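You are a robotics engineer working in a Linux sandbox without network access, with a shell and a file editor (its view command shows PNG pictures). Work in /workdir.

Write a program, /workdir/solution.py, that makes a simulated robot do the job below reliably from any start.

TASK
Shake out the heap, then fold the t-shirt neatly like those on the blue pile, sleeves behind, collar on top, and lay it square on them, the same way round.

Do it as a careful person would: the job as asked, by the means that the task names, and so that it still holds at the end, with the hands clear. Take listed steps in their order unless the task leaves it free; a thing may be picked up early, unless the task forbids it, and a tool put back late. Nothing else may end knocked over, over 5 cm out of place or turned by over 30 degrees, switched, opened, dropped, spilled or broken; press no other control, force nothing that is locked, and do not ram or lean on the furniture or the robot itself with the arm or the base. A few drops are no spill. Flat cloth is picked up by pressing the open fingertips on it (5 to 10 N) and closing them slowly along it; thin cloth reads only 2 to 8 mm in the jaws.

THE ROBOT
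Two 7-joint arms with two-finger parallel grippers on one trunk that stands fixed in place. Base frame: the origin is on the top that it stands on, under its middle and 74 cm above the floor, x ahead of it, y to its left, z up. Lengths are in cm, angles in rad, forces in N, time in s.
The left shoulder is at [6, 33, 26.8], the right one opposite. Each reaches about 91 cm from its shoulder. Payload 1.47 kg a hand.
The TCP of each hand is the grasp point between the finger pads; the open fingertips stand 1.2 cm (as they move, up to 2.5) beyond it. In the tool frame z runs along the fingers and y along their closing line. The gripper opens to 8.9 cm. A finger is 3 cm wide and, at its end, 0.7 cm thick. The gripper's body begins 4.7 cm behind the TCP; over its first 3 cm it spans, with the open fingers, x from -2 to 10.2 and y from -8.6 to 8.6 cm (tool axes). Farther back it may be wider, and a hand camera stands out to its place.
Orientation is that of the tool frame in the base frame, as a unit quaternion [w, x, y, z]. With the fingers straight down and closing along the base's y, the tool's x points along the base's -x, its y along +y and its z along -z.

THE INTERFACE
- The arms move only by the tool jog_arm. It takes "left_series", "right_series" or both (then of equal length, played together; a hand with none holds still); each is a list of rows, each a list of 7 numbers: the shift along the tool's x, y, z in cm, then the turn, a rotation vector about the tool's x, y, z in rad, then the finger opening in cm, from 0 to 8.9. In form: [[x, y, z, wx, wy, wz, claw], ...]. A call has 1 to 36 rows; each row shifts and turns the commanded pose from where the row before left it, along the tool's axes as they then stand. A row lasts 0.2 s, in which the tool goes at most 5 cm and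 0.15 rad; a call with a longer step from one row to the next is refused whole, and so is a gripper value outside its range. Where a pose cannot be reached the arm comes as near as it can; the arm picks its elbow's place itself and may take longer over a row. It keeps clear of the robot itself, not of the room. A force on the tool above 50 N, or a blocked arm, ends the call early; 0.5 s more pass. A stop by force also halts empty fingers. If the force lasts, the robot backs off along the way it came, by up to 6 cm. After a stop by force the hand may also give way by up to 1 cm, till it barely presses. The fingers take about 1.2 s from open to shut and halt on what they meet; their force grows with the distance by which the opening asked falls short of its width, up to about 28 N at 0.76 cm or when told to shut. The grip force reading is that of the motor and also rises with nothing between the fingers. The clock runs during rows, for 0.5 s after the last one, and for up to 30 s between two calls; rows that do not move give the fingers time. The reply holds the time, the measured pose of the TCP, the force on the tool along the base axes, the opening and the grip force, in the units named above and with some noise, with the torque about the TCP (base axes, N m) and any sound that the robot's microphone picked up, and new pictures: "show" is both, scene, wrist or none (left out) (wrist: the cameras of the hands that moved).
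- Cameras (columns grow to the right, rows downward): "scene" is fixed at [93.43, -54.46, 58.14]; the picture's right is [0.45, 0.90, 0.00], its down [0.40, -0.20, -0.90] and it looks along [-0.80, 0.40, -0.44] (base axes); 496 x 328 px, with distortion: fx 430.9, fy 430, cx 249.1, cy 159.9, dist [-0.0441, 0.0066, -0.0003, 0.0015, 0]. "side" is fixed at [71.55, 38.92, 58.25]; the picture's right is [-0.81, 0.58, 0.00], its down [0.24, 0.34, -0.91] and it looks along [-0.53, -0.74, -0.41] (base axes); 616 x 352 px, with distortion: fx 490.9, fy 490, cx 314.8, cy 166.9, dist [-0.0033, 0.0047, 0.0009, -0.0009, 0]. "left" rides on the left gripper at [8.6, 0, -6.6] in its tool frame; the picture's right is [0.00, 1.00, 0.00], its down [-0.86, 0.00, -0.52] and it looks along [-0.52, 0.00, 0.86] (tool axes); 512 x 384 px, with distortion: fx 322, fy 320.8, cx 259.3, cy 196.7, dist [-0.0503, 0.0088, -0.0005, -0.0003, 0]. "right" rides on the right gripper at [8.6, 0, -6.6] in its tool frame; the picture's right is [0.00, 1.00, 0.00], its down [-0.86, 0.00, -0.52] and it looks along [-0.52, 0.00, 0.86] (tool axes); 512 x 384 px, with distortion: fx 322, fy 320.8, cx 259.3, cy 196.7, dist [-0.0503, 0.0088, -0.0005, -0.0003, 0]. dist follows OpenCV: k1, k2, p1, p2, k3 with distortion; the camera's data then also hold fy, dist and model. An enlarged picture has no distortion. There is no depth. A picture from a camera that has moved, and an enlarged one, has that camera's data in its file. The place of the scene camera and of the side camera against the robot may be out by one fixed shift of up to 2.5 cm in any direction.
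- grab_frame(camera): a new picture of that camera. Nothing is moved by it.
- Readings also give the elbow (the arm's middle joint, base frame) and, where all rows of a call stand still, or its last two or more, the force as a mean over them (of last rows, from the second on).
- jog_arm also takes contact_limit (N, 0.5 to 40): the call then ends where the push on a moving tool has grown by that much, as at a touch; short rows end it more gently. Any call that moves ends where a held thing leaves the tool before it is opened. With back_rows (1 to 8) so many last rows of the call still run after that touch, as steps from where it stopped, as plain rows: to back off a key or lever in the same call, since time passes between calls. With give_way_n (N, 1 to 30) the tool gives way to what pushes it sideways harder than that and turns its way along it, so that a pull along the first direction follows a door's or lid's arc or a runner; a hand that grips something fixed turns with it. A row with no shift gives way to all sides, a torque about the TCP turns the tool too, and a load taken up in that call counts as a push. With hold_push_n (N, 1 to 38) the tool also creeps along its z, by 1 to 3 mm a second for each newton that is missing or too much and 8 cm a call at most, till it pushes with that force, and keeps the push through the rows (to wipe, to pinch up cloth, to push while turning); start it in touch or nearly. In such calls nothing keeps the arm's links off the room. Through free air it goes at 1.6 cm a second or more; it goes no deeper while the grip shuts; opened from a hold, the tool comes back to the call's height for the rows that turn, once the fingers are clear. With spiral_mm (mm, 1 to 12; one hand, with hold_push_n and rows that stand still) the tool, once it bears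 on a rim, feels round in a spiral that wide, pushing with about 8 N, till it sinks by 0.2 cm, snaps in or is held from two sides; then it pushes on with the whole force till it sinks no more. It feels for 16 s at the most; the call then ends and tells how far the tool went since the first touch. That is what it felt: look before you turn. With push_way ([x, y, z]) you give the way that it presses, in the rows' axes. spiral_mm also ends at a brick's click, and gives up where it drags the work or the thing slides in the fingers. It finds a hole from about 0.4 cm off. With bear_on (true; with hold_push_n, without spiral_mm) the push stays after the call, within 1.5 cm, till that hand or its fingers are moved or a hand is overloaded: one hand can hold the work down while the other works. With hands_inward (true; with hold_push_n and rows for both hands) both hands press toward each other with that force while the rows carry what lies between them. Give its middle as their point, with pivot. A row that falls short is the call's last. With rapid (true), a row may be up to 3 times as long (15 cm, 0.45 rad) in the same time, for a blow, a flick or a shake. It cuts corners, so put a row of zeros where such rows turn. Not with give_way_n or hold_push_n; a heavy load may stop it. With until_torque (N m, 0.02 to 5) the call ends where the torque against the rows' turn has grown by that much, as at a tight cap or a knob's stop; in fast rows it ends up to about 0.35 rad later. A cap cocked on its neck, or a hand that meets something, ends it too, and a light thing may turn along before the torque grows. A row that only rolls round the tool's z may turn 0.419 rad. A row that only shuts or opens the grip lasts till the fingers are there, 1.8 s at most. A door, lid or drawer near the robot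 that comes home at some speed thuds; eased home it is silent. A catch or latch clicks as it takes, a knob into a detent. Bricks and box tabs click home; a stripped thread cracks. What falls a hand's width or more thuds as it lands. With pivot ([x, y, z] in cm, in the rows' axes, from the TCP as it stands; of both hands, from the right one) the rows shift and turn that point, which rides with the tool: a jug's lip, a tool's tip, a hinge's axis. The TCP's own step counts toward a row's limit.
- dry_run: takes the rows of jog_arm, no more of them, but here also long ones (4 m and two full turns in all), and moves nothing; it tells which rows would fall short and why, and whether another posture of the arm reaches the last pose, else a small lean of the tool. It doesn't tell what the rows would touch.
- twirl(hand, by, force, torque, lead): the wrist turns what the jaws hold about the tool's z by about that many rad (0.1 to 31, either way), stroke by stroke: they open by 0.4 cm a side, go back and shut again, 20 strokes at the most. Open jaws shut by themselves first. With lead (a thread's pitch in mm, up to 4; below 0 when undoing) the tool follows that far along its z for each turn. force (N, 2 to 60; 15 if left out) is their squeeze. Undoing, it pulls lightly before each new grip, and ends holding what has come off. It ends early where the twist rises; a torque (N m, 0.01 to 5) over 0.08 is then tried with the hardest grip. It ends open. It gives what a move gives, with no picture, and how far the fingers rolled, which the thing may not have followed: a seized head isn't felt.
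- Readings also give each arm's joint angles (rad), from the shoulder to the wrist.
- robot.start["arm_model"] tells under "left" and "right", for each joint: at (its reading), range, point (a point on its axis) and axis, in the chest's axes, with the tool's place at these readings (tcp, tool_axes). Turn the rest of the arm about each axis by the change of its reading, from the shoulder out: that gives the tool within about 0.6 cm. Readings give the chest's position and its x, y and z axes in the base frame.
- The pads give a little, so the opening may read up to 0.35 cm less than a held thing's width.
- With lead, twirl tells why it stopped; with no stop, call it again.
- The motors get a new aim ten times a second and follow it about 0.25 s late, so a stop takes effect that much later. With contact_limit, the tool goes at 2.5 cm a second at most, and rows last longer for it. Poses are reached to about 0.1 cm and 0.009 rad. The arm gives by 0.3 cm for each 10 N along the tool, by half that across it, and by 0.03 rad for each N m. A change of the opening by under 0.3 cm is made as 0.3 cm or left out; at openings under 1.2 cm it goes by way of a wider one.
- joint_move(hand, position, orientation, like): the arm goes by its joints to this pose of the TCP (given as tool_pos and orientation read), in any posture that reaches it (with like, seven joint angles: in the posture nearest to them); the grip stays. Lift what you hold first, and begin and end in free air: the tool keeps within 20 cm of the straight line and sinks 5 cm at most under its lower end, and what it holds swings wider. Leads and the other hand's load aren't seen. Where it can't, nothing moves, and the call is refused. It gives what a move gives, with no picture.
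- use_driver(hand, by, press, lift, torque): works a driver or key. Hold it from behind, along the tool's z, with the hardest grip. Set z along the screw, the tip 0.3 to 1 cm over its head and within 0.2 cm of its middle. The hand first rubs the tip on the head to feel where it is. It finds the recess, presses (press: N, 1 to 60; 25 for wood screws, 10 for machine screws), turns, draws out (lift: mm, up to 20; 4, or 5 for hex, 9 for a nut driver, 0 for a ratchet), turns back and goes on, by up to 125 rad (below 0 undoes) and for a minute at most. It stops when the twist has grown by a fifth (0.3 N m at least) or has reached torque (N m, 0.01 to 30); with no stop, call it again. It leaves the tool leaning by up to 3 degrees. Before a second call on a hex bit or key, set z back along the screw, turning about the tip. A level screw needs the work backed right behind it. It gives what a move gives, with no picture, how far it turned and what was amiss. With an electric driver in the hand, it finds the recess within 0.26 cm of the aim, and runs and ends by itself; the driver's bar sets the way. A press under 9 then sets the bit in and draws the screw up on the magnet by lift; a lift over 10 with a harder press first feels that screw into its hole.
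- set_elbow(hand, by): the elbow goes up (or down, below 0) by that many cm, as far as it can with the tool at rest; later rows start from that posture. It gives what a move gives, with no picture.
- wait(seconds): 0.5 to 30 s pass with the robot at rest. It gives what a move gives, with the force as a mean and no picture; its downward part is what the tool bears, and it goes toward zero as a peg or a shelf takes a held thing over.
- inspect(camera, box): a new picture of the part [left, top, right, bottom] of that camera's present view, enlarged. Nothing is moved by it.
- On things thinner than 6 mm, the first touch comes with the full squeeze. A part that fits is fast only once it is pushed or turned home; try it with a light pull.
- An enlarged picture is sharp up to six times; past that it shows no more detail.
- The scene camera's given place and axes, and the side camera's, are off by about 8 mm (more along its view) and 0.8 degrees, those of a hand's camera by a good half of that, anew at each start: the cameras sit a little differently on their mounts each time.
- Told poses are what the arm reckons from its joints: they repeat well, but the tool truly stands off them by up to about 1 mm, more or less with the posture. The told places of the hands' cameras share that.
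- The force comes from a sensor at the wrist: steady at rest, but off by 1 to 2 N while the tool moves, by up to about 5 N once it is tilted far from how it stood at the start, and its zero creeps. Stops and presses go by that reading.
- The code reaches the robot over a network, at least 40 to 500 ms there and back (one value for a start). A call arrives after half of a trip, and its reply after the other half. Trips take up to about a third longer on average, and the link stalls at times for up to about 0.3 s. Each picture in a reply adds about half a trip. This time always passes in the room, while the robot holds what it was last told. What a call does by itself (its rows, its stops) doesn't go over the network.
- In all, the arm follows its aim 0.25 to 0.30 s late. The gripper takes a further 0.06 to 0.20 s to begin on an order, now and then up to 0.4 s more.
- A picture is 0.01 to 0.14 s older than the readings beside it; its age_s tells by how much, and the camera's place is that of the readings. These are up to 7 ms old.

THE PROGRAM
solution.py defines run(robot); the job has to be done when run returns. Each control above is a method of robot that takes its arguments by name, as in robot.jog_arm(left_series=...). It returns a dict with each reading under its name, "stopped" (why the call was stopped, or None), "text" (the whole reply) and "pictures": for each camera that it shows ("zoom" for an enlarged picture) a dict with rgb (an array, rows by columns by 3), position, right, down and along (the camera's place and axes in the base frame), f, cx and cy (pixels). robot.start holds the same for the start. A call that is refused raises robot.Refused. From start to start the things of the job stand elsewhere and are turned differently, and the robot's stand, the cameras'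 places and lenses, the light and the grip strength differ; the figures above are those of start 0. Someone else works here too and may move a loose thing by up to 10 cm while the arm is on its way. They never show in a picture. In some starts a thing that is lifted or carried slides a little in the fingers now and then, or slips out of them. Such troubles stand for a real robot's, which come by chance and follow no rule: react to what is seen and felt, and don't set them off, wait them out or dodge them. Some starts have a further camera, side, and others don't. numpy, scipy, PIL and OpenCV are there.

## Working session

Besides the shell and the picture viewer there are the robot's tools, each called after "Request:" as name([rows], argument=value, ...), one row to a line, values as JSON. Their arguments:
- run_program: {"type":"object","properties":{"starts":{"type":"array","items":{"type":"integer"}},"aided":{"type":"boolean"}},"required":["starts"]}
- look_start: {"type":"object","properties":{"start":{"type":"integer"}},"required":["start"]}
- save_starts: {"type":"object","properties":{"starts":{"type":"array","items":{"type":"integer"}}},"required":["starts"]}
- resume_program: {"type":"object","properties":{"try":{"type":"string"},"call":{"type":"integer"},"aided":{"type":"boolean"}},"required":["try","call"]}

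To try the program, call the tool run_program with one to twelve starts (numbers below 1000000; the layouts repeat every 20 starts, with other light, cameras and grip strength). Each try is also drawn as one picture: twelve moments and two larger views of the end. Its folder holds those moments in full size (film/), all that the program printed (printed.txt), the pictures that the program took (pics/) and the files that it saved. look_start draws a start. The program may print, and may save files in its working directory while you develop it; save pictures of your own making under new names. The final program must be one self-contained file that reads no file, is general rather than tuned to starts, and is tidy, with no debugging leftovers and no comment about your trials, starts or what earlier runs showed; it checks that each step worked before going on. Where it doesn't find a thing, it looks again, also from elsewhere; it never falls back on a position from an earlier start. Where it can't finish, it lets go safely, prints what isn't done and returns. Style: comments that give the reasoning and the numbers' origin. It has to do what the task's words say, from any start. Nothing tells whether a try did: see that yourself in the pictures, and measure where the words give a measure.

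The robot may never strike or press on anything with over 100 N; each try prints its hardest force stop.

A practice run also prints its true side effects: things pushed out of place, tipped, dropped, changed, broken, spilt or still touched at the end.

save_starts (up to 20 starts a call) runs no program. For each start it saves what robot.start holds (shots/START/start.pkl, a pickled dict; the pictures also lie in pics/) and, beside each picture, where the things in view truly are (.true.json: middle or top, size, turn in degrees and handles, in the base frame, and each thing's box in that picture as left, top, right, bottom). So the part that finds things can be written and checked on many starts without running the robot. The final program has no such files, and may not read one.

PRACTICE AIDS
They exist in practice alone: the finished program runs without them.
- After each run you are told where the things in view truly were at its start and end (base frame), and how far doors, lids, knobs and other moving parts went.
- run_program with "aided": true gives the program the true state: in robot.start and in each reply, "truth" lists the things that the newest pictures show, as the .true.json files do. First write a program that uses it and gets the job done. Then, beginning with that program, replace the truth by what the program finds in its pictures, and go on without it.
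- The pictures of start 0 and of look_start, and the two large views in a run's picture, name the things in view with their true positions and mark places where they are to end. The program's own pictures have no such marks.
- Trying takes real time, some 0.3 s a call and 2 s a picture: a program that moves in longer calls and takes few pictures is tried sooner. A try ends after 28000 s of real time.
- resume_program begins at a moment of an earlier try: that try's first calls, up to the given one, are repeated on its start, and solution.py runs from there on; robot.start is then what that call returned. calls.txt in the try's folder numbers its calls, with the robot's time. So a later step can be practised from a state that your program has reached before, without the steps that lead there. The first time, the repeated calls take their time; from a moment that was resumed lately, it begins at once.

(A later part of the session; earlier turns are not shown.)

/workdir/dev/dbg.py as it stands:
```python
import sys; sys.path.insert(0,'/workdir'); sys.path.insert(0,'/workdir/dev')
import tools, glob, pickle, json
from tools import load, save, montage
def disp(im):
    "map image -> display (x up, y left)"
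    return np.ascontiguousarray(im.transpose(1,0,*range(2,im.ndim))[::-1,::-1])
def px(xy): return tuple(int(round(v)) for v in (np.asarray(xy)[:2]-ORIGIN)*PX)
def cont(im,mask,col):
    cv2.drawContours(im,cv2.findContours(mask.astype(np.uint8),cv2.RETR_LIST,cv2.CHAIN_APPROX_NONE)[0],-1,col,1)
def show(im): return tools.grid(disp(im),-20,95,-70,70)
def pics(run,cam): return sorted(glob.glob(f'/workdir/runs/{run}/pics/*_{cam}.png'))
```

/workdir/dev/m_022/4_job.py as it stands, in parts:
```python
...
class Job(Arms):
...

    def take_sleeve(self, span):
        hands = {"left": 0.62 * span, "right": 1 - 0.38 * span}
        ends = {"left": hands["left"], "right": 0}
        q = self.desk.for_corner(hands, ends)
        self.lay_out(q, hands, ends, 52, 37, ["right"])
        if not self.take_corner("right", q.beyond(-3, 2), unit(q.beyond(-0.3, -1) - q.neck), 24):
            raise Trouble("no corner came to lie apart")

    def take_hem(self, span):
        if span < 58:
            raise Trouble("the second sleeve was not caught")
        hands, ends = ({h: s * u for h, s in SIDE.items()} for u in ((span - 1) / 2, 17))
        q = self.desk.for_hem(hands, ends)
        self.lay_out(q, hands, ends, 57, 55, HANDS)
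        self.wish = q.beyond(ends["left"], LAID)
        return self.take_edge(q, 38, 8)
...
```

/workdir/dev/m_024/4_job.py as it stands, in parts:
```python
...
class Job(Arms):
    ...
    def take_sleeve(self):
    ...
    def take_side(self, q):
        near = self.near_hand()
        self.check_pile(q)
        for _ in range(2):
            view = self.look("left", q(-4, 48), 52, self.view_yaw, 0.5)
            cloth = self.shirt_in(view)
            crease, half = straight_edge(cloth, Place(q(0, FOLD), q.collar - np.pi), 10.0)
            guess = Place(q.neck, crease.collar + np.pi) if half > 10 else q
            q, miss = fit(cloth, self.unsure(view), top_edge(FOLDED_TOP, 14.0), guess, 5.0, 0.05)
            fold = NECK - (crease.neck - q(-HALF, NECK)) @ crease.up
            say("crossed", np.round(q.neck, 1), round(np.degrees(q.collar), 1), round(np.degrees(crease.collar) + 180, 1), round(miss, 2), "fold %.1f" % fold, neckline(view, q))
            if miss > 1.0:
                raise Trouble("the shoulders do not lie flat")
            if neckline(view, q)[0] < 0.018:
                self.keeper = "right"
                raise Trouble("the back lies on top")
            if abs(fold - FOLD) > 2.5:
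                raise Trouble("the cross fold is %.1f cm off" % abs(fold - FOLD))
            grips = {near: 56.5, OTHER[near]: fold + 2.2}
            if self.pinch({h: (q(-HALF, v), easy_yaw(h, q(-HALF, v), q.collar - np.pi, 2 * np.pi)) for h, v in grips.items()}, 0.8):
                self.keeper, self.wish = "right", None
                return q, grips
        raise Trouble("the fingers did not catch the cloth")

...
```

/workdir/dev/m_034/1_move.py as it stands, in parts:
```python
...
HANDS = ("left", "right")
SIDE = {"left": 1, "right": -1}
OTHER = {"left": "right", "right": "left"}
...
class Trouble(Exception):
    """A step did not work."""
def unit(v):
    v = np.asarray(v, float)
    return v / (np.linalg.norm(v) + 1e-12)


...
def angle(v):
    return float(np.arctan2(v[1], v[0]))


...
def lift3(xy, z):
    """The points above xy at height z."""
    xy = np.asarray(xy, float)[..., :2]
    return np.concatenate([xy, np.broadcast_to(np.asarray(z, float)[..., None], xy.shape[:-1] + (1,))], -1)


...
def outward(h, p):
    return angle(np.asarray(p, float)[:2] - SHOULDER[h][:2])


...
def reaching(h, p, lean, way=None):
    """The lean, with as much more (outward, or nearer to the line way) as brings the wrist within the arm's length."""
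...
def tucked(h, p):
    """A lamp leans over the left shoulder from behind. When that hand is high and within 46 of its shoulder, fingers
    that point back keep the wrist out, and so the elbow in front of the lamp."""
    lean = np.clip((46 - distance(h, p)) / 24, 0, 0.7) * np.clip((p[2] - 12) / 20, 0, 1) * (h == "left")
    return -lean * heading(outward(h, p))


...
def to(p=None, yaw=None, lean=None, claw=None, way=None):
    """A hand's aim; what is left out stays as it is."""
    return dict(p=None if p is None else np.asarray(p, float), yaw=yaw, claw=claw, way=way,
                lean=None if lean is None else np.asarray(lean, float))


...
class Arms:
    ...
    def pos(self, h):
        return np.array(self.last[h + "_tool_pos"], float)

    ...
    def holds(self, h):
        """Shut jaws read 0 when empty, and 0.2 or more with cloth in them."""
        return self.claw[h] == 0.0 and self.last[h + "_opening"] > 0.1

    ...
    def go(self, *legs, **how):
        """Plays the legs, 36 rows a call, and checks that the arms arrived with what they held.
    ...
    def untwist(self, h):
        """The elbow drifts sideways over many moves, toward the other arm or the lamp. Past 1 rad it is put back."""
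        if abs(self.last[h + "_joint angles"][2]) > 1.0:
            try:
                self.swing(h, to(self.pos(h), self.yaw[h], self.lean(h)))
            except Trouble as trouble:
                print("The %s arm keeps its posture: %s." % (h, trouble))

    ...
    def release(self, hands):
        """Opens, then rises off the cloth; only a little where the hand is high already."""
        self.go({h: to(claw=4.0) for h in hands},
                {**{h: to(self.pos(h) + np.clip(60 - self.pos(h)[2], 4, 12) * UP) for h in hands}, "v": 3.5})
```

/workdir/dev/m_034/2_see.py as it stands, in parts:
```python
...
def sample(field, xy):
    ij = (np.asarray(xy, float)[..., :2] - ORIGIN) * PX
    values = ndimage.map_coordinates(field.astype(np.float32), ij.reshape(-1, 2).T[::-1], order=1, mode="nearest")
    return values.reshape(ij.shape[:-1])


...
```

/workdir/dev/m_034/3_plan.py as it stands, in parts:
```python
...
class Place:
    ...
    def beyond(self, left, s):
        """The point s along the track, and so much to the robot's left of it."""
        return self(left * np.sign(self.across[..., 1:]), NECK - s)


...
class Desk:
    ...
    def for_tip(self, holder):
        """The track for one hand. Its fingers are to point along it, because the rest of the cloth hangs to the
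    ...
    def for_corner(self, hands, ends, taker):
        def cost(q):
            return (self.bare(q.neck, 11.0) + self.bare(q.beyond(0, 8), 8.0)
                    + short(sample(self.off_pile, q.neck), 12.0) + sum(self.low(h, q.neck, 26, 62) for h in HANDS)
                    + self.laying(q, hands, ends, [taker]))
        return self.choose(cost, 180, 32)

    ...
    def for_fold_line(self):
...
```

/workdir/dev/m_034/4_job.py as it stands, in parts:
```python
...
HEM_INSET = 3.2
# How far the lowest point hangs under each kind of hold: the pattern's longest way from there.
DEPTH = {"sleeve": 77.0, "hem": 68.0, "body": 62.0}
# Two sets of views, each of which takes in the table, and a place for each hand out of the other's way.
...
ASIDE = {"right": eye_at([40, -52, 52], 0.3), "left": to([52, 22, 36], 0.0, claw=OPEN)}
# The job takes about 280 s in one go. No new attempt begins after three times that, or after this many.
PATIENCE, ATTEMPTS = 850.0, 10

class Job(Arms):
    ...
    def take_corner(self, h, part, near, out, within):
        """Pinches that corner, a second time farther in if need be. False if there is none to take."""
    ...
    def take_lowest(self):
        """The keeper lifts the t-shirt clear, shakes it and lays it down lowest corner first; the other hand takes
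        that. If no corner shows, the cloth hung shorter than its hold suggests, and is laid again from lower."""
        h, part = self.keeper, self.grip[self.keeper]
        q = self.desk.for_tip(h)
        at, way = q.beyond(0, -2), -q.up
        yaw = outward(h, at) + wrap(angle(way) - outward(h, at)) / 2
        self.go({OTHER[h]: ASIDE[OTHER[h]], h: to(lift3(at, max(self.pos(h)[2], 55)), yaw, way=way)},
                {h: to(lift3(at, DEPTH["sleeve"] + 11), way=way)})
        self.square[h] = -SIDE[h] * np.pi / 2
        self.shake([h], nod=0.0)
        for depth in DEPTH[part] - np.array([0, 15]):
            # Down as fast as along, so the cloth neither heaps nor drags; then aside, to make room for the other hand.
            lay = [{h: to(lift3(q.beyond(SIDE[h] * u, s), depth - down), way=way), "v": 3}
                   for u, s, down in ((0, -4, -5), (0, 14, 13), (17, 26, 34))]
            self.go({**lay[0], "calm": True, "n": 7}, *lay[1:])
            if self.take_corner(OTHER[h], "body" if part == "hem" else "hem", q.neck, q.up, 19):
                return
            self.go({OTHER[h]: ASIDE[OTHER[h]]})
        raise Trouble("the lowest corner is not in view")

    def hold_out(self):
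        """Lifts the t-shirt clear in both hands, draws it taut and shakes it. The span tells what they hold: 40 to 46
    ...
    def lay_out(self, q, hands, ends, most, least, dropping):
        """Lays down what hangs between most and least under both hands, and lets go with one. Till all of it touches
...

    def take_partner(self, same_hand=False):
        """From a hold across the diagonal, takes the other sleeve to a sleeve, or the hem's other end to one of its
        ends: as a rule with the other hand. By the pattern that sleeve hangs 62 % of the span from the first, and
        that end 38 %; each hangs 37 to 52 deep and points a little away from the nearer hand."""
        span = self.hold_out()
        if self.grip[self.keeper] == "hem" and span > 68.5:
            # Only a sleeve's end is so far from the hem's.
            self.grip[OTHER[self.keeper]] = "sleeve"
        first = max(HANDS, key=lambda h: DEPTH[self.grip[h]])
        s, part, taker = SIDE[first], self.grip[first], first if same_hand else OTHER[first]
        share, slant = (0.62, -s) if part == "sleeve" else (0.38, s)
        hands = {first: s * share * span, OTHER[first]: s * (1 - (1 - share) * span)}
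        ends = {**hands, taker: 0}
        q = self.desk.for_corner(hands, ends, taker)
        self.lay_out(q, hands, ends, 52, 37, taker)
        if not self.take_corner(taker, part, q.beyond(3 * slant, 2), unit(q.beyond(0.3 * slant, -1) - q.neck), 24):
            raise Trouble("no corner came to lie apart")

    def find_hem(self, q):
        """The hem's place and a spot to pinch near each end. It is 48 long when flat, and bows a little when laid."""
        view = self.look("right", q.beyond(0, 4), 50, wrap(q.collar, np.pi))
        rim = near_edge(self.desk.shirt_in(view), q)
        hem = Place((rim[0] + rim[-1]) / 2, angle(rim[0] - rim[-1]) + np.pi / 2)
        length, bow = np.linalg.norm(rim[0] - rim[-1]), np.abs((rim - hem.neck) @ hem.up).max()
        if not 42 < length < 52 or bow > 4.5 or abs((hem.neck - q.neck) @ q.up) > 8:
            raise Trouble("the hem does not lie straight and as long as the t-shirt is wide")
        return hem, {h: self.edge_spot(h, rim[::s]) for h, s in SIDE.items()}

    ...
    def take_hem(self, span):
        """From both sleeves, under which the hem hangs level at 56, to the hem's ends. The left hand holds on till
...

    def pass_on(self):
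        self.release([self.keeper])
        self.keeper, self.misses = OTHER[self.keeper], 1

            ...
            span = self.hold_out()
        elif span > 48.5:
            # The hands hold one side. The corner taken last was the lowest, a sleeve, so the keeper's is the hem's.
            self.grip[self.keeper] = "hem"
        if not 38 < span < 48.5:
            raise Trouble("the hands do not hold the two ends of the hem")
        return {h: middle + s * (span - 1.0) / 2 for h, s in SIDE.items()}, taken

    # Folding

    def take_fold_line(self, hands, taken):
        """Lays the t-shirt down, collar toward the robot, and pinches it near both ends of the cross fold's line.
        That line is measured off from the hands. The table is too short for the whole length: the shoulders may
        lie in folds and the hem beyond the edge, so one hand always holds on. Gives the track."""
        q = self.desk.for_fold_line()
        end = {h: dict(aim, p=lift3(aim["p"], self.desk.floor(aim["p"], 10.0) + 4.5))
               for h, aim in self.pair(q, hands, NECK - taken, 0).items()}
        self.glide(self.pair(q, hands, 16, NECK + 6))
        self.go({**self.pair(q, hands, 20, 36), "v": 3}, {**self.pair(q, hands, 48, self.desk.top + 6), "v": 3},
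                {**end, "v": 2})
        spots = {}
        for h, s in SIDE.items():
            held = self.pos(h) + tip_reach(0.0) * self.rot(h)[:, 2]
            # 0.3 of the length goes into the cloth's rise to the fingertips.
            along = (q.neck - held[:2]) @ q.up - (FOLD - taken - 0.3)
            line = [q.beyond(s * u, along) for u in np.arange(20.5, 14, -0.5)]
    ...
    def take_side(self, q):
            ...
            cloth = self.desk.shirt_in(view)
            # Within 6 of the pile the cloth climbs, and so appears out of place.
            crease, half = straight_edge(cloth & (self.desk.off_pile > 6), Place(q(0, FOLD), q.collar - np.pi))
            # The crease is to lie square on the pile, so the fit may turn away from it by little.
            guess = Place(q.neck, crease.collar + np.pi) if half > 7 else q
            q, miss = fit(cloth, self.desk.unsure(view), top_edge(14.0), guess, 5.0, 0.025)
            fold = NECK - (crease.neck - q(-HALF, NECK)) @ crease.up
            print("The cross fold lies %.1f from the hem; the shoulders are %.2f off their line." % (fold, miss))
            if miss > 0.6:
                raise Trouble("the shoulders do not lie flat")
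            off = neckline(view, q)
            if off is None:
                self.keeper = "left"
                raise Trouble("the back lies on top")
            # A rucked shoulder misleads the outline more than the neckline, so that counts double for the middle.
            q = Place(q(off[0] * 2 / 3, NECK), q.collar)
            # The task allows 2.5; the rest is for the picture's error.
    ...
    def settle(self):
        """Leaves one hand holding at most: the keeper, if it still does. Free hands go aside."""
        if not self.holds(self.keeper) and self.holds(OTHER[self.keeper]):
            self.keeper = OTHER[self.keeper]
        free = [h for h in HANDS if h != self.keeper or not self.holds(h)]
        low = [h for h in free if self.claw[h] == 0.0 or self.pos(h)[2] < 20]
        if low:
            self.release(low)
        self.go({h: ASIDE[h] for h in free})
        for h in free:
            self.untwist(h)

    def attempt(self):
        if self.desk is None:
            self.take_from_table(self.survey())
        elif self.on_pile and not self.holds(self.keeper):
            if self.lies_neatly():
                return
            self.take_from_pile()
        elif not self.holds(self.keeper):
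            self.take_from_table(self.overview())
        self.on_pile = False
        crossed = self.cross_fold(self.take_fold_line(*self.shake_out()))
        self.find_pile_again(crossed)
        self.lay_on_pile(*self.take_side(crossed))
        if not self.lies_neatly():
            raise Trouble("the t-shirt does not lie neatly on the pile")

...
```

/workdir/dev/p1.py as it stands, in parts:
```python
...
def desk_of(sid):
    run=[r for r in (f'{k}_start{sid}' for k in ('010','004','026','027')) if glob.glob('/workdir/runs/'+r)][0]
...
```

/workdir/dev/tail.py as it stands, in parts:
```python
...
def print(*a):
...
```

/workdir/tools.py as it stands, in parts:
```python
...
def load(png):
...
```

View /workdir/v/o.jpg

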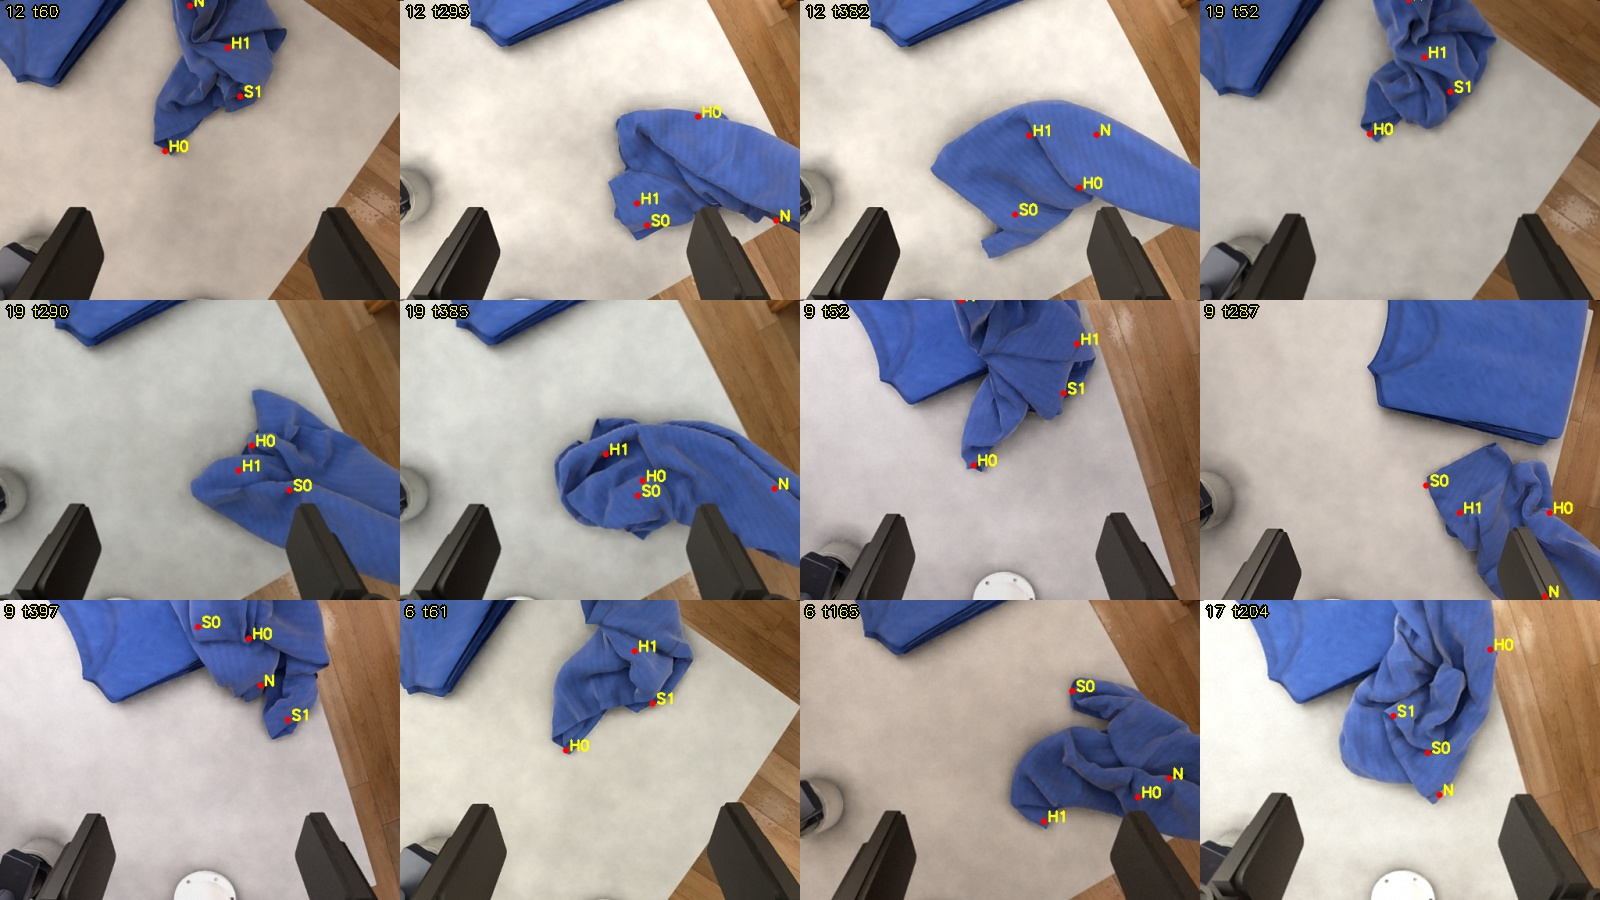

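```bash
cd /workdir; for r in 020 021 022 023 024 025 026 027 034; do for d in runs/${r}_start*; do [ -f $d/log.txt ] && echo -n "$(basename $d | sed 's/_start/:/') $(grep -oE "span [0-9.]+" $d/log.txt | head -3 | cut -d' ' -f2 | tr '\n' ' '); "; done; echo; done; grep -E "Starting again|keeps" runs/034_start9/log.txt | cut -c1-200 | tail -9; tail -12 runs/034_start9/calls.txt | cut -c1-200; python3 -c "
import pickle;d=pickle.load(open('shots/0/start.pkl','rb'));print([j['range'] for j in d['arm_model']['left']['joints']] if 'joints' in d['arm_model']['left'] else d['arm_model']['left'])"
```

```text
020:0 71.6 62.4 50.2 ; 020:12 76.7 64.2 47.7 ; 020:19 67.2 63.6 50.4 ; 020:2 67.4 72.3 72.9 ; 020:5 66.6 62.3 51.5 ; 020:9 ; 
021:0 67.8 68.2 44.6 ; 021:12 59.8 57.9 47.1 ; 021:19 65.7 66.8 44.3 ; 021:2 67.8 52.1 50.9 ; 021:5 76.2 64.5 44.7 ; 021:9 64.0 46.0 45.6 ; 
022:0 65.6 55.6 70.6 ; 022:12 69.3 67.6 46.7 ; 022:15 68.3 75.5 43.2 ; 022:2 64.8 77.5 38.4 ; 022:8 63.6 57.0 76.7 ; 022:9 59.2 52.6 69.6 ; 
023:0 ; 023:12 ; 023:15 ; 023:2 ; 023:8 ; 023:9 ; 
024:0 78.4 67.1 43.7 ; 024:14 70.7 66.7 43.4 ; 024:15 77.3 66.3 45.6 ; 024:2 75.6 64.5 42.8 ; 024:8 76.0 63.5 44.6 ; 024:9 71.1 64.0 44.9 ; 
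025:0 77.1 64.4 44.5 ; 025:14 71.7 67.1 65.6 ; 025:15 76.1 65.9 44.2 ; 025:2 79.6 69.2 45.3 ; 025:5 67.1 62.0 45.5 ; 025:9 70.8 63.9 42.4 ; 
026:10 76.6 66.1 43.9 ; 026:13 76.0 65.2 44.2 ; 026:14 73.9 63.8 44.5 ; 026:16 75.9 64.3 45.3 ; 026:3 77.2 64.6 43.5 ; 026:4 75.6 65.0 43.5 ; 
027:11 76.4 66.9 44.2 ; 027:14 70.7 65.4 43.2 ; 027:17 76.2 64.0 76.6 ; 027:18 71.9 64.8 44.7 ; 027:4 76.1 64.7 43.9 ; 027:7 76.1 66.0 43.1 ; 
034:1 76.9 63.7 44.1 ; 034:12 71.3 65.1 45.8 ; 034:17 76.2 62.8 71.6 ; 034:19 75.9 65.8 45.1 ; 034:6 75.8 64.1 69.9 ; 034:9 75.3 65.3 42.1 ; 
[t 375.9 w 2816] At 376 s Starting again: the cloth did not land where it was laid. | l [49, 6, 32] o0.45 r [31, -13, 40] o8.85 q3 -0.9 0.4
[t 481.9 w 3910] At 482 s Starting again: the cloth did not land where it was laid. | l [48, 5, 32] o0.27 r [31, -14, 41] o8.88 q3 -1.5 -0.0
[t 487.0 w 3967] At 487 s Starting again: the left arm fell short of its aim. | l [41, -6, 42] o0.27 r [36, -53, 42] o8.88 q3 -1.6 -0.7
[t 489.7 w 3990] At 490 s Starting again: the left arm fell short of its aim. | l [41, -6, 42] o0.27 r [36, -53, 42] o8.88 q3 -1.6 -0.7
[t 491.4 w 4008] At 491 s Starting again: the left arm fell short of its aim. | l [41, -6, 42] o0.27 r [36, -53, 42] o8.88 q3 -1.6 -0.7
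[t 493.2 w 4025] At 493 s Starting again: the left arm fell short of its aim. | l [41, -6, 42] o0.27 r [36, -53, 42] o8.88 q3 -1.6 -0.7
[t 494.9 w 4041] At 495 s Starting again: the left arm fell short of its aim. | l [41, -6, 42] o0.27 r [36, -53, 42] o8.88 q3 -1.6 -0.7
[t 496.7 w 4057] At 497 s Starting again: the left arm fell short of its aim. | l [41, -6, 42] o0.27 r [36, -53, 42] o8.88 q3 -1.6 -0.7
[t 498.5 w 4073] At 498 s Starting again: the left arm fell short of its aim. | l [41, -6, 43] o0.27 r [36, -53, 42] o8.88 q3 -1.6 -0.7
149 491.4 s jog_arm
150 492.2 s jog_arm
151 493.2 s jog_arm
152 494.0 s jog_arm
153 494.9 s jog_arm
154 495.8 s jog_arm
155 496.7 s jog_arm
156 497.5 s jog_arm
157 498.5 s jog_arm
158 499.3 s jog_arm
159 500.2 s jog_arm
160 502.2 s jog_arm
{'at': [0.52028, 0.20019, 0.2234, 1.66033, -0.04573, 1.28613, -2.3897], 'range': [[-3.05433, 3.05433], [-2.02458, 2.05949], [-3.05433, 3.05433], [-0.05236, 3.15905], [-3.05433, 3.05433], [-1.65806, 3.10669], [-3.05433, 3.05433]], 'point': [[6.0, 33.0, 0.0], [6.0, 33.0, 0.0], [11.06, 30.1, 28.72], [14.83, 26.6, 27.7], [40.67, 2.92, 25.51], [40.67, 2.92, 25.51], [46.22, -2.28, 15.81]], 'axis': [[0.0, 0.0, -1.0], [0.4971, 0.8677, 0.0], [-0.1726, 0.0989, -0.98], [0.6731, 0.7383, -0.0441], [-0.7008, 0.6557, 0.2809], [0.6832, 0.7303, -0.0001], [0.0001, 0.0001, 1.0]], 'slides': [False, False, False, False, False, False, False], 'tcp': [46.21, -2.28, 0.83], 'tool_axes': [[-1.0, 0.0002, 0.0001], [0.0002, 1.0, -0.0001], [-0.0001, -0.0001, -1.0]]}
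```

```bash
cd /workdir/dev; cat mock2.py | head -120
```

```text
import sys,os,inspect
exec(open('/workdir/dev/p1.py').read().split("if __name__")[0]); exec(open('/workdir/dev/armk.py').read())
def segd(a,b,c,d):
    t=np.linspace(0,1,8)[:,None]; return np.linalg.norm((a+t*(b-a))[:,None]-(c+t*(d-c))[None],axis=-1).min()
def fill(P):
    m=np.zeros(GRID.shape[:2],np.uint8); cv2.fillPoly(m,[np.round((np.asarray(P)-ORIGIN)*PX).astype(np.int32)],1); return m>0
def frames(): return {f.function:f.frame.f_locals for f in inspect.stack(0)[::-1]}
import builtins
def print(*a):
    if not str(a[0]).startswith('The '): builtins.print(*a)
class Mock:
    class Refused(Exception): pass
    def __init__(s,sid):
        s.sid=sid; s.start=d=pickle.load(open(f'/workdir/shots/{sid}/start.pkl','rb')); s.r=dict(d); s.n=0; s.k=0; s.w=0
        s.A={h:Arm(d['arm_model'][h],np.array(d['chest position'])) for h in HANDS}
        s.q={h:np.array(d[h+'_joint angles']) for h in HANDS}
        s.P={h:s.A[h].forward(s.q[h])[:2] for h in HANDS}
        s.desk,s.V=desk_of(sid); s.heap=blobs(s.V[0].blue|s.V[1].blue,100)[1]; s.t=0
        s.panel=(np.array([.08,-.94,-.33]),-66.3) if s.desk.pile.up[1]>.35 else (np.array([.75,-.574,-.326]),-57.)
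    def out(s,why=None):
        for h in HANDS:
            p,R=s.P[h]; x,y,z,w=Rotation.from_matrix(R).as_quat()
            s.r[h+'_tool_pos']=p.tolist(); s.r[h+'_orientation']=[w,x,y,z]
        s.r['stopped']=why; return dict(s.r)
    def check(s):
        C={}
        for h in HANDS:
            at,M,pts,_=s.A[h].forward(s.q[h]); C[h]=[pts[0],pts[3],pts[5],pts[6],at-5*M[:,2],at-7*M[:,2]+6*M[:,0]]
        pan=min(s.panel[0]@p-s.panel[1] for p in C['left'][1:])
        gap=min(segd(*C['left'][i:i+2],*C['right'][j:j+2]) for i in range(5) for j in range(5))
        pole=min(segd(*C[h][i:i+2],np.zeros(3),100*UP) for i in range(5) for h in HANDS)
        return pan,gap,pole
    def jog_arm(s,left_series=None,right_series=None,**kw):
        ser={'left':left_series,'right':right_series}; worst={h:0 for h in HANDS}; cl=[]; c0=s.check()[0]; dq=0; why=None; F=frames(); j7=0
        for i in range(len(left_series or right_series)):
            s.t+=.2
            for h in HANDS:
                if ser[h]:
                    r=np.array(ser[h][i]); p,R=s.P[h]; k=3 if kw.get('rapid') else 1
                    assert np.linalg.norm(r[:3])<=5*k and np.linalg.norm(r[3:6])<=.15*k
                    s.P[h]=(p+R@r[:3],R@Rotation.from_rotvec(r[3:6]).as_matrix()); s.r[h+'_opening']=max(r[6],.4)
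                    q0=s.q[h].copy(); q0[2]*=0.9
                    q,e=s.A[h].solve(*s.P[h],q0,25); dq=max(dq,np.abs(q-s.q[h]).max()/k); s.q[h]=q; worst[h]=max(worst[h],e); j7=max(j7,abs(q[6]))
            cl.append(s.check())
            if 'stretch' in F and np.linalg.norm(s.P['left'][0]-s.P['right'][0])>{86:SEQ[s.k][0],52:45}.get(F['stretch']['most'],40.5): why='as much as was asked'; s.k+=F['stretch']['most']==86; break
            if 'feel' in F and 'contact_limit' in kw and s.P['left'][0][2]<6.3: why='as much as was asked'; break
        cl=np.array(cl); cl[:,0]+=99*(cl[:,0]>c0-.7); cl=np.min(cl,0); s.n+=1; s.t+=.7
        bad=max(worst.values())>0.5 or cl[0]<(13 if s.desk.pile.up[1]>.35 else 10.5) or cl[1]<14 or cl[2]<13 or dq>0.45 or j7>2.9
        if bad or os.environ.get('ALL'): print('  ',s.n,len(left_series or right_series),'/'.join([k for k in F if hasattr(Job,k) and k not in('work','go')]),'ik',*[round(w,1) for w in worst.values()],'pan %.0f gap %.0f pole %.0f'%tuple(cl),'dq %.2f j7 %.1f'%(dq,j7),*[np.round(s.P[h][0]).astype(int) for h in HANDS])
        return s.out(why)
    def wait(s,seconds):
        s.w+=1; s.t+=.7; f=0
        if s.w%2==0: f=SEQ[s.k][1]; s.k+=1
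        return dict(s.out(),left_force=[0,0,f],right_force=[0,0,0])
    def joint_move(s,hand,position,orientation,like):
        w,x,y,z=orientation; s.P[hand]=(np.array(position),Rotation.from_quat([x,y,z,w]).as_matrix())
        s.q[hand],e=s.A[hand].solve(*s.P[hand],like,200); return s.out()
    def grab_frame(s,camera):
        F=frames(); p,R=s.P[camera]; pic=dict(s.start['pictures'][camera])
        pic.update(position=p+R@CAM_AT,right=R[:,1],down=R@[-.856,0,-.517],along=R@[-.517,0,.856])
        uv=np.stack(np.meshgrid(np.arange(0,512,2),np.arange(0,384,2)),-1).reshape(-1,2)
        K=np.array([[pic["f"],0,pic["cx"]],[0,pic.get("fy",pic["f"]),pic["cy"]],[0,0,1.0]])
        n=cv2.undistortPoints(uv.astype(float).reshape(-1,1,2),K,np.asarray(pic["dist"],float))[:,0]; r=n[:,:1]*pic["right"]+n[:,1:]*pic["down"]+pic["along"]
        at=lambda m,z: sample(m,pic['position']+r*((z-pic['position'][2])/np.minimum(r[:,2],-.01))[:,None])>.5
        m=s.heap
        if 'find_corner' in F: L=F['find_corner']; o=L['out']; t=np.array([-o[1],o[0]]); m=fill([L['near'],L['near']-14*o+12*t,L['near']-14*o-12*t])
        elif 'find_hem' in F: m=fill(F['find_hem']['q'].of([(-23.5,64),(23.5,64),(23.5,34),(-23.5,34)]))
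        elif 'take_side' in F: m=fill(F['take_side']['q'].of([(u,max(v,FOLD)) for u,v in SH]))
        elif 'lies_neatly' in F: m=s.desk.off_pile<0
        pm=fill(s.desk.pile.of(PILE)); im=np.zeros((len(r),3),np.uint8); im[:]=(140,90,50); im[at(s.desk.table,0)]=190; im[at(m,.5)|at(pm,3.9)|at(pm,0)]=(50,70,170)
        pic['rgb']=cv2.resize(im.reshape(192,256,3),(512,384)); return dict(s.out(),pictures={camera:pic})
neckline=lambda v,q:np.zeros(2)
ATTEMPTS=1
for sid in map(int,sys.argv[1:]):
    print(sid); m=Mock(sid); SEQ=[(70,0),(63,0),(43,0),(43,0)]; mode=os.environ.get('M','')
    if not mode: run(m)
    else:
      j=Job(m)
      try:
        V=j.survey()
        if mode=='pile': j.on_pile=True; j.take_from_pile(); SEQ=[(65,0),(43,0)]
        elif mode=='look': j.lookouts.reverse(); j.settle(); V=j.overview(); print('seen',[round(float((j.desk.table&(GRID[...,0]>15)&~(a[0].seen|a[1].seen)).sum()/16)) for a in (V,m.V)]); continue
        else:
            j.keeper='right' if 'R' in mode else 'left'; j.go({OTHER[j.keeper]:ASIDE[OTHER[j.keeper]]}); p=np.array([35,-28.]); j.pinch({j.keeper:(p,outward(j.keeper,p))},'hem' if 'H' in mode else 'sleeve'); j.go({j.keeper:to([38,-20,25])})
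            if 'X' in mode: j.crossed=True; SEQ=[(70,0)]+SEQ
            if 'H' in mode: SEQ=[(65,0),(43,0)]
            if 'G' in mode: j.let_go(); print(j.pos(j.keeper)); continue
        j.settle(); j.attempt()
      except Trouble as t: print('   ',t)
    print('   calls',m.n,'t %.0f'%m.t)
```

```bash
cd /workdir/dev; ./mk; cat > t24.py <<'E'
import sys
exec(open('/workdir/dev/p1.py').read().split("if __name__")[0])
for sid in (12,19,9,17,6):
    d,V=desk_of(sid)
    for h in HANDS:
        q=d.for_tip(h); way=-q.up; at=q.beyond(0,-2)
        print(sid,h,np.round(q.neck),round(np.degrees(angle(way))),'out',round(np.degrees(outward(h,at))),'edge',[round(float(sample(d.inside,q.beyond(0,s)))) for s in (0,10,20,30)],'pile',[round(float(sample(d.off_pile,q.beyond(0,s)))) for s in (0,10,20,30)],
          [ (round(float(np.linalg.norm(L)),1),round(np.degrees(angle(L)))) for L in (reaching(h,p,tucked(h,p),way) for p in [lift3(q.beyond(SIDE[h]*u,s),z) for u,s,z in ((0,-2,88),(0,-4,82),(0,14,64),(17,26,43))])])
E
python3 t24.py
```

```text
12 left [ 34. -14.] 0 out -61 edge [26, 23, 13, 3] pile [28, 27, 27, 27] [(1.7, -31), (1.4, -33), (1.0, -20), (0.3, -10)]
12 right [ 34. -17.] 0 out 32 edge [23, 23, 13, 3] pile [31, 30, 30, 30] [(1.3, 12), (1.1, 13), (0.5, 7), (0.0, 0)]
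19 left [ 34. -14.] 0 out -61 edge [26, 17, 7, -3] pile [29, 29, 29, 30] [(1.7, -31), (1.4, -33), (1.0, -20), (0.3, -10)]
19 right [ 34. -17.] 0 out 32 edge [24, 17, 7, -3] pile [32, 32, 32, 33] [(1.3, 12), (1.1, 13), (0.5, 7), (0.0, 0)]
9 left [ 33. -20.] -8 out -65 edge [24, 16, 8, 0] pile [15, 9, 3, 2] [(1.9, -35), (1.5, -36), (1.2, -27), (0.5, -18)]
9 right [ 33. -17.] -28 out 34 edge [26, 17, 7, -3] pile [12, 10, 7, 7] [(1.4, 4), (1.1, 8), (0.5, -12), (0.0, 0)]
17 left [ 34. -21.] -4 out -64 edge [19, 11, 4, -4] pile [15, 9, 3, 5] [(2.0, -34), (1.6, -36), (1.2, -25), (0.5, -15)]
17 right [ 33. -16.] -28 out 35 edge [23, 13, 4, -6] pile [12, 10, 7, 10] [(1.4, 6), (1.1, 10), (0.5, -11), (0.0, 0)]
6 left [ 34. -14.] 0 out -61 edge [26, 18, 8, -2] pile [29, 29, 29, 30] [(1.7, -31), (1.4, -33), (1.0, -20), (0.3, -10)]
6 right [ 34. -17.] 0 out 32 edge [23, 18, 8, -2] pile [32, 32, 32, 33] [(1.3, 12), (1.1, 13), (0.5, 7), (0.0, 0)]
```

```bash
cd /workdir/dev; python3 - <<'E'
p='m/4_job.py'; s=open(p).read()
def rep(a,b):
    global s
    assert s.count(a)==1,(s.count(a),a); s=s.replace(a,b)
rep('"hem": 68.0, "body": 62.0}','"hem": 76.0, "body": 64.0}')
rep('''        for depth in DEPTH[part] - np.array([0, 15]):
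            # Down as fast as along, so the cloth neither heaps nor drags; then aside, to make room for the other hand.
            lay = [{h: to(lift3(q.beyond(SIDE[h] * u, s), depth - down), way=way), "v": 3}
                   for u, s, down in ((0, -4, -5), (0, 14, 13), (17, 26, 34))]
            self.go({**lay[0], "calm": True, "n": 7}, *lay[1:])
            if self.take_corner(OTHER[h], "body" if part == "hem" else "hem", q.neck, q.up, 19):
''','''        for depth in DEPTH[part] - np.array([0, 9, 18]):
            # Down as fast as along; then level, so that the corner trails and unrolls if it has landed under the rest;
            # then aside, to make room for the other hand.
            lay = [{h: to(lift3(q.beyond(SIDE[h] * u, s), depth - down), way=way), "v": 3}
                   for u, s, down in ((0, -6, -5), (0, 10, 11), (0, 31, 11), (15, 30, 27))]
            self.go({**lay[0], "calm": True, "n": 7}, *lay[1:])
            if self.take_corner(OTHER[h], "sleeve" if part == "hem" else "hem", q.neck, q.up, 17):
''')
a=s.index('    def take_partner('); b=s.index('    def find_hem(')
s=s[:a]+'''    def take_sleeve(self, span):
        """From a hold across the diagonal, takes the other sleeve: as a rule with the hand that has the hem. By the
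        pattern it hangs 62 % of the span from the first sleeve, 37 to 52 deep, and points a little away from the hem."""
        first = OTHER[self.keeper] if self.grip[self.keeper] == "hem" else self.keeper
        s, taker = SIDE[first], first if self.crossed else OTHER[first]
        hands = {first: s * 0.62 * span, OTHER[first]: s * (1 - 0.38 * span)}
        ends = {**hands, taker: 0}
        q = self.desk.for_corner(hands, ends, taker)
        self.grip = {first: "sleeve", OTHER[first]: "hem"}
        self.lay_out(q, hands, ends, 52, 37, taker)
        self.crossed = False
        if not self.take_corner(taker, "sleeve", q.beyond(-3 * s, 2), unit(q.beyond(-0.3 * s, -1) - q.neck), 24):
            raise Trouble("no sleeve came to lie apart")

'''+s[b:]
a=s.index('    def pass_on('); b=s.index('    # Folding')
s=s[:a]+'''    def pass_on(self, why):
        """The next attempt begins from the newer hold: whatever was held, the lowest point was near a corner."""
        self.keeper, self.misses = OTHER[self.keeper], 0
        raise Trouble(why)

    def shake_out(self):
        """From the keeper's hold to both hands at the hem's ends. Gives their places along it."""
        self.misses += 1
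        self.take_lowest()
        span = self.hold_out()
        if span < 66.5 or self.misses > 2:
            self.pass_on("the hands do not hold opposite corners well")
        self.take_sleeve(span)
        span = self.hold_out()
        if not 58 < span < 71:
            self.pass_on("the hands do not hold both sleeves")
        middle = self.take_hem(span)
        span = self.hold_out()
        if not 38 < span < 48.5:
            raise Trouble("the hands do not hold the two ends of the hem")
        return {h: middle + s * (span - 1.0) / 2 for h, s in SIDE.items()}

'''+s[b:]
rep('def take_fold_line(self, hands, taken):','def take_fold_line(self, hands):')
rep('''        q = self.desk.for_fold_line()
''','''        q = self.desk.for_fold_line()
        # The pleat's crest lies 1.3 beyond the pinched spot, toward the collar, once the cloth hangs from it.
        taken = HEM_INSET + 1.3
''')
rep('self.take_fold_line(*self.shake_out())','self.take_fold_line(self.shake_out())')
rep('if miss > 0.6:','if miss > 1.0:')
rep('''            self.release(low)
        self.go({h: ASIDE[h] for h in free})
''','''            self.release(low)
        if self.holds(self.keeper):
            self.go({self.keeper: to(lift3(self.pos(self.keeper), max(self.pos(self.keeper)[2], 30)))})
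            self.untwist(self.keeper)
        self.go({h: ASIDE[h] for h in free})
''')
rep('PATIENCE, ATTEMPTS = 850.0, 10','PATIENCE, ATTEMPTS = 850.0, 15')
open(p,'w').write(s)
E
grep -n "misses\|crossed" m/4_job.py; ./mk; sed -i 's/SEQ=\[(65,0),(43,0)\]/SEQ=[(70,0),(63,0),(43,0)]/g; s/j.crossed=True; SEQ=\[(70,0)\]+SEQ/j.crossed=True; SEQ=[(70,0),(53,0)]/' mock2.py; for m in "" R RH RX; do echo "== $m"; M=$m python3 mock2.py 12 9 2>&1 | cut -c1-170 & done; wait
```

```text
6:# a pleat high enough to reach through the four layers of the crossed t-shirt.
31:        self.crossed = False    # the keeper holds a corner that belongs in the other hand
32:        self.misses = 0         # how often the shaking out has begun from the present hold
166:        self.crossed = known and h != self.keeper and self.wished == "sleeve"
167:        self.keeper, self.wish, self.misses = h, None, 0
173:        self.keeper, self.on_pile, self.crossed, self.misses = "left", False, False, 0
269:        s, taker = SIDE[first], first if self.crossed else OTHER[first]
275:        self.crossed = False
314:                self.square, self.wish, self.misses = {h: -s * np.pi / 2 for h, s in SIDE.items()}, None, 0
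320:        self.keeper, self.misses = OTHER[self.keeper], 0
325:        self.misses += 1
328:        if span < 66.5 or self.misses > 2:
524:        crossed = self.cross_fold(self.take_fold_line(self.shake_out()))
525:        self.find_pile_again(crossed)
526:        self.lay_on_pile(*self.take_side(crossed))
== 
== R
== RH
== RX
12
Traceback (most recent call last):
  File "/workdir/dev/mock2.py", line 88, in <module>
    j.settle(); j.attempt()
                ~~~~~~~~~^^
  File "<string>", line 1183, in attempt
  File "<string>", line 1040, in cross_fold
  File "<string>", line 264, in stretch
  File "<string>", line 216, in go
  File "<string>", line 233, in call
  File "/workdir/dev/mock2.py", line 45, in jog_arm
    if 'stretch' in F and np.linalg.norm(s.P['left'][0]-s.P['right'][0])>{86:SEQ[s.k][0],52:45}.get(F['stretch']['most'],40.5): why='as much as was asked'; s.k+=F['stretc
                                                                             ~~~^^^^^
IndexError: list index out of range
12
   24 5 attempt/shake_out/take_sleeve/lay_out/release/call ik 0 0.0 pan 134 gap 14 pole 32 dq 0.08 j7 1.2 [52 11 18] [ 54 -15  23]
    the hands do not hold both sleeves
   calls 31 t 93
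9
   24 5 attempt/shake_out/take_sleeve/lay_out/release/call ik 0 0.0 pan 122 gap 14 pole 32 dq 0.08 j7 1.2 [52 11 18] [ 54 -15  23]
    the hands do not hold both sleeves
   calls 31 t 94
12
   13 32 attempt/shake_out/take_lowest/call ik 0.0 0 pan 27 gap 44 pole 12 dq 0.22 j7 1.0 [64  1 50] [ 36 -53  42]
   66 31 attempt/lay_on_pile/call ik 0.0 0.0 pan 30 gap 13 pole 23 dq 0.19 j7 1.0 [60 22 55] [37 20 55]
   68 9 attempt/lay_on_pile/call ik 0.0 0.0 pan 49 gap 12 pole 25 dq 0.17 j7 0.8 [61  9 25] [37 10 25]
Done: the t-shirt lies folded on the pile.
   calls 72 t 227
9
   13 34 attempt/shake_out/take_lowest/call ik 0.7 0 pan 24 gap 36 pole 12 dq 0.73 j7 1.5 [ 65 -10  50] [ 36 -53  42]
Done: the t-shirt lies folded on the pile.
   calls 72 t 229
12
   67 31 attempt/lay_on_pile/call ik 0.0 0.0 pan 30 gap 13 pole 23 dq 0.19 j7 1.0 [60 22 55] [37 20 55]
   69 9 attempt/lay_on_pile/call ik 0.0 0.0 pan 49 gap 12 pole 25 dq 0.17 j7 0.8 [61  9 25] [37 10 25]
   calls 73 t 231
9
   calls 73 t 231
```

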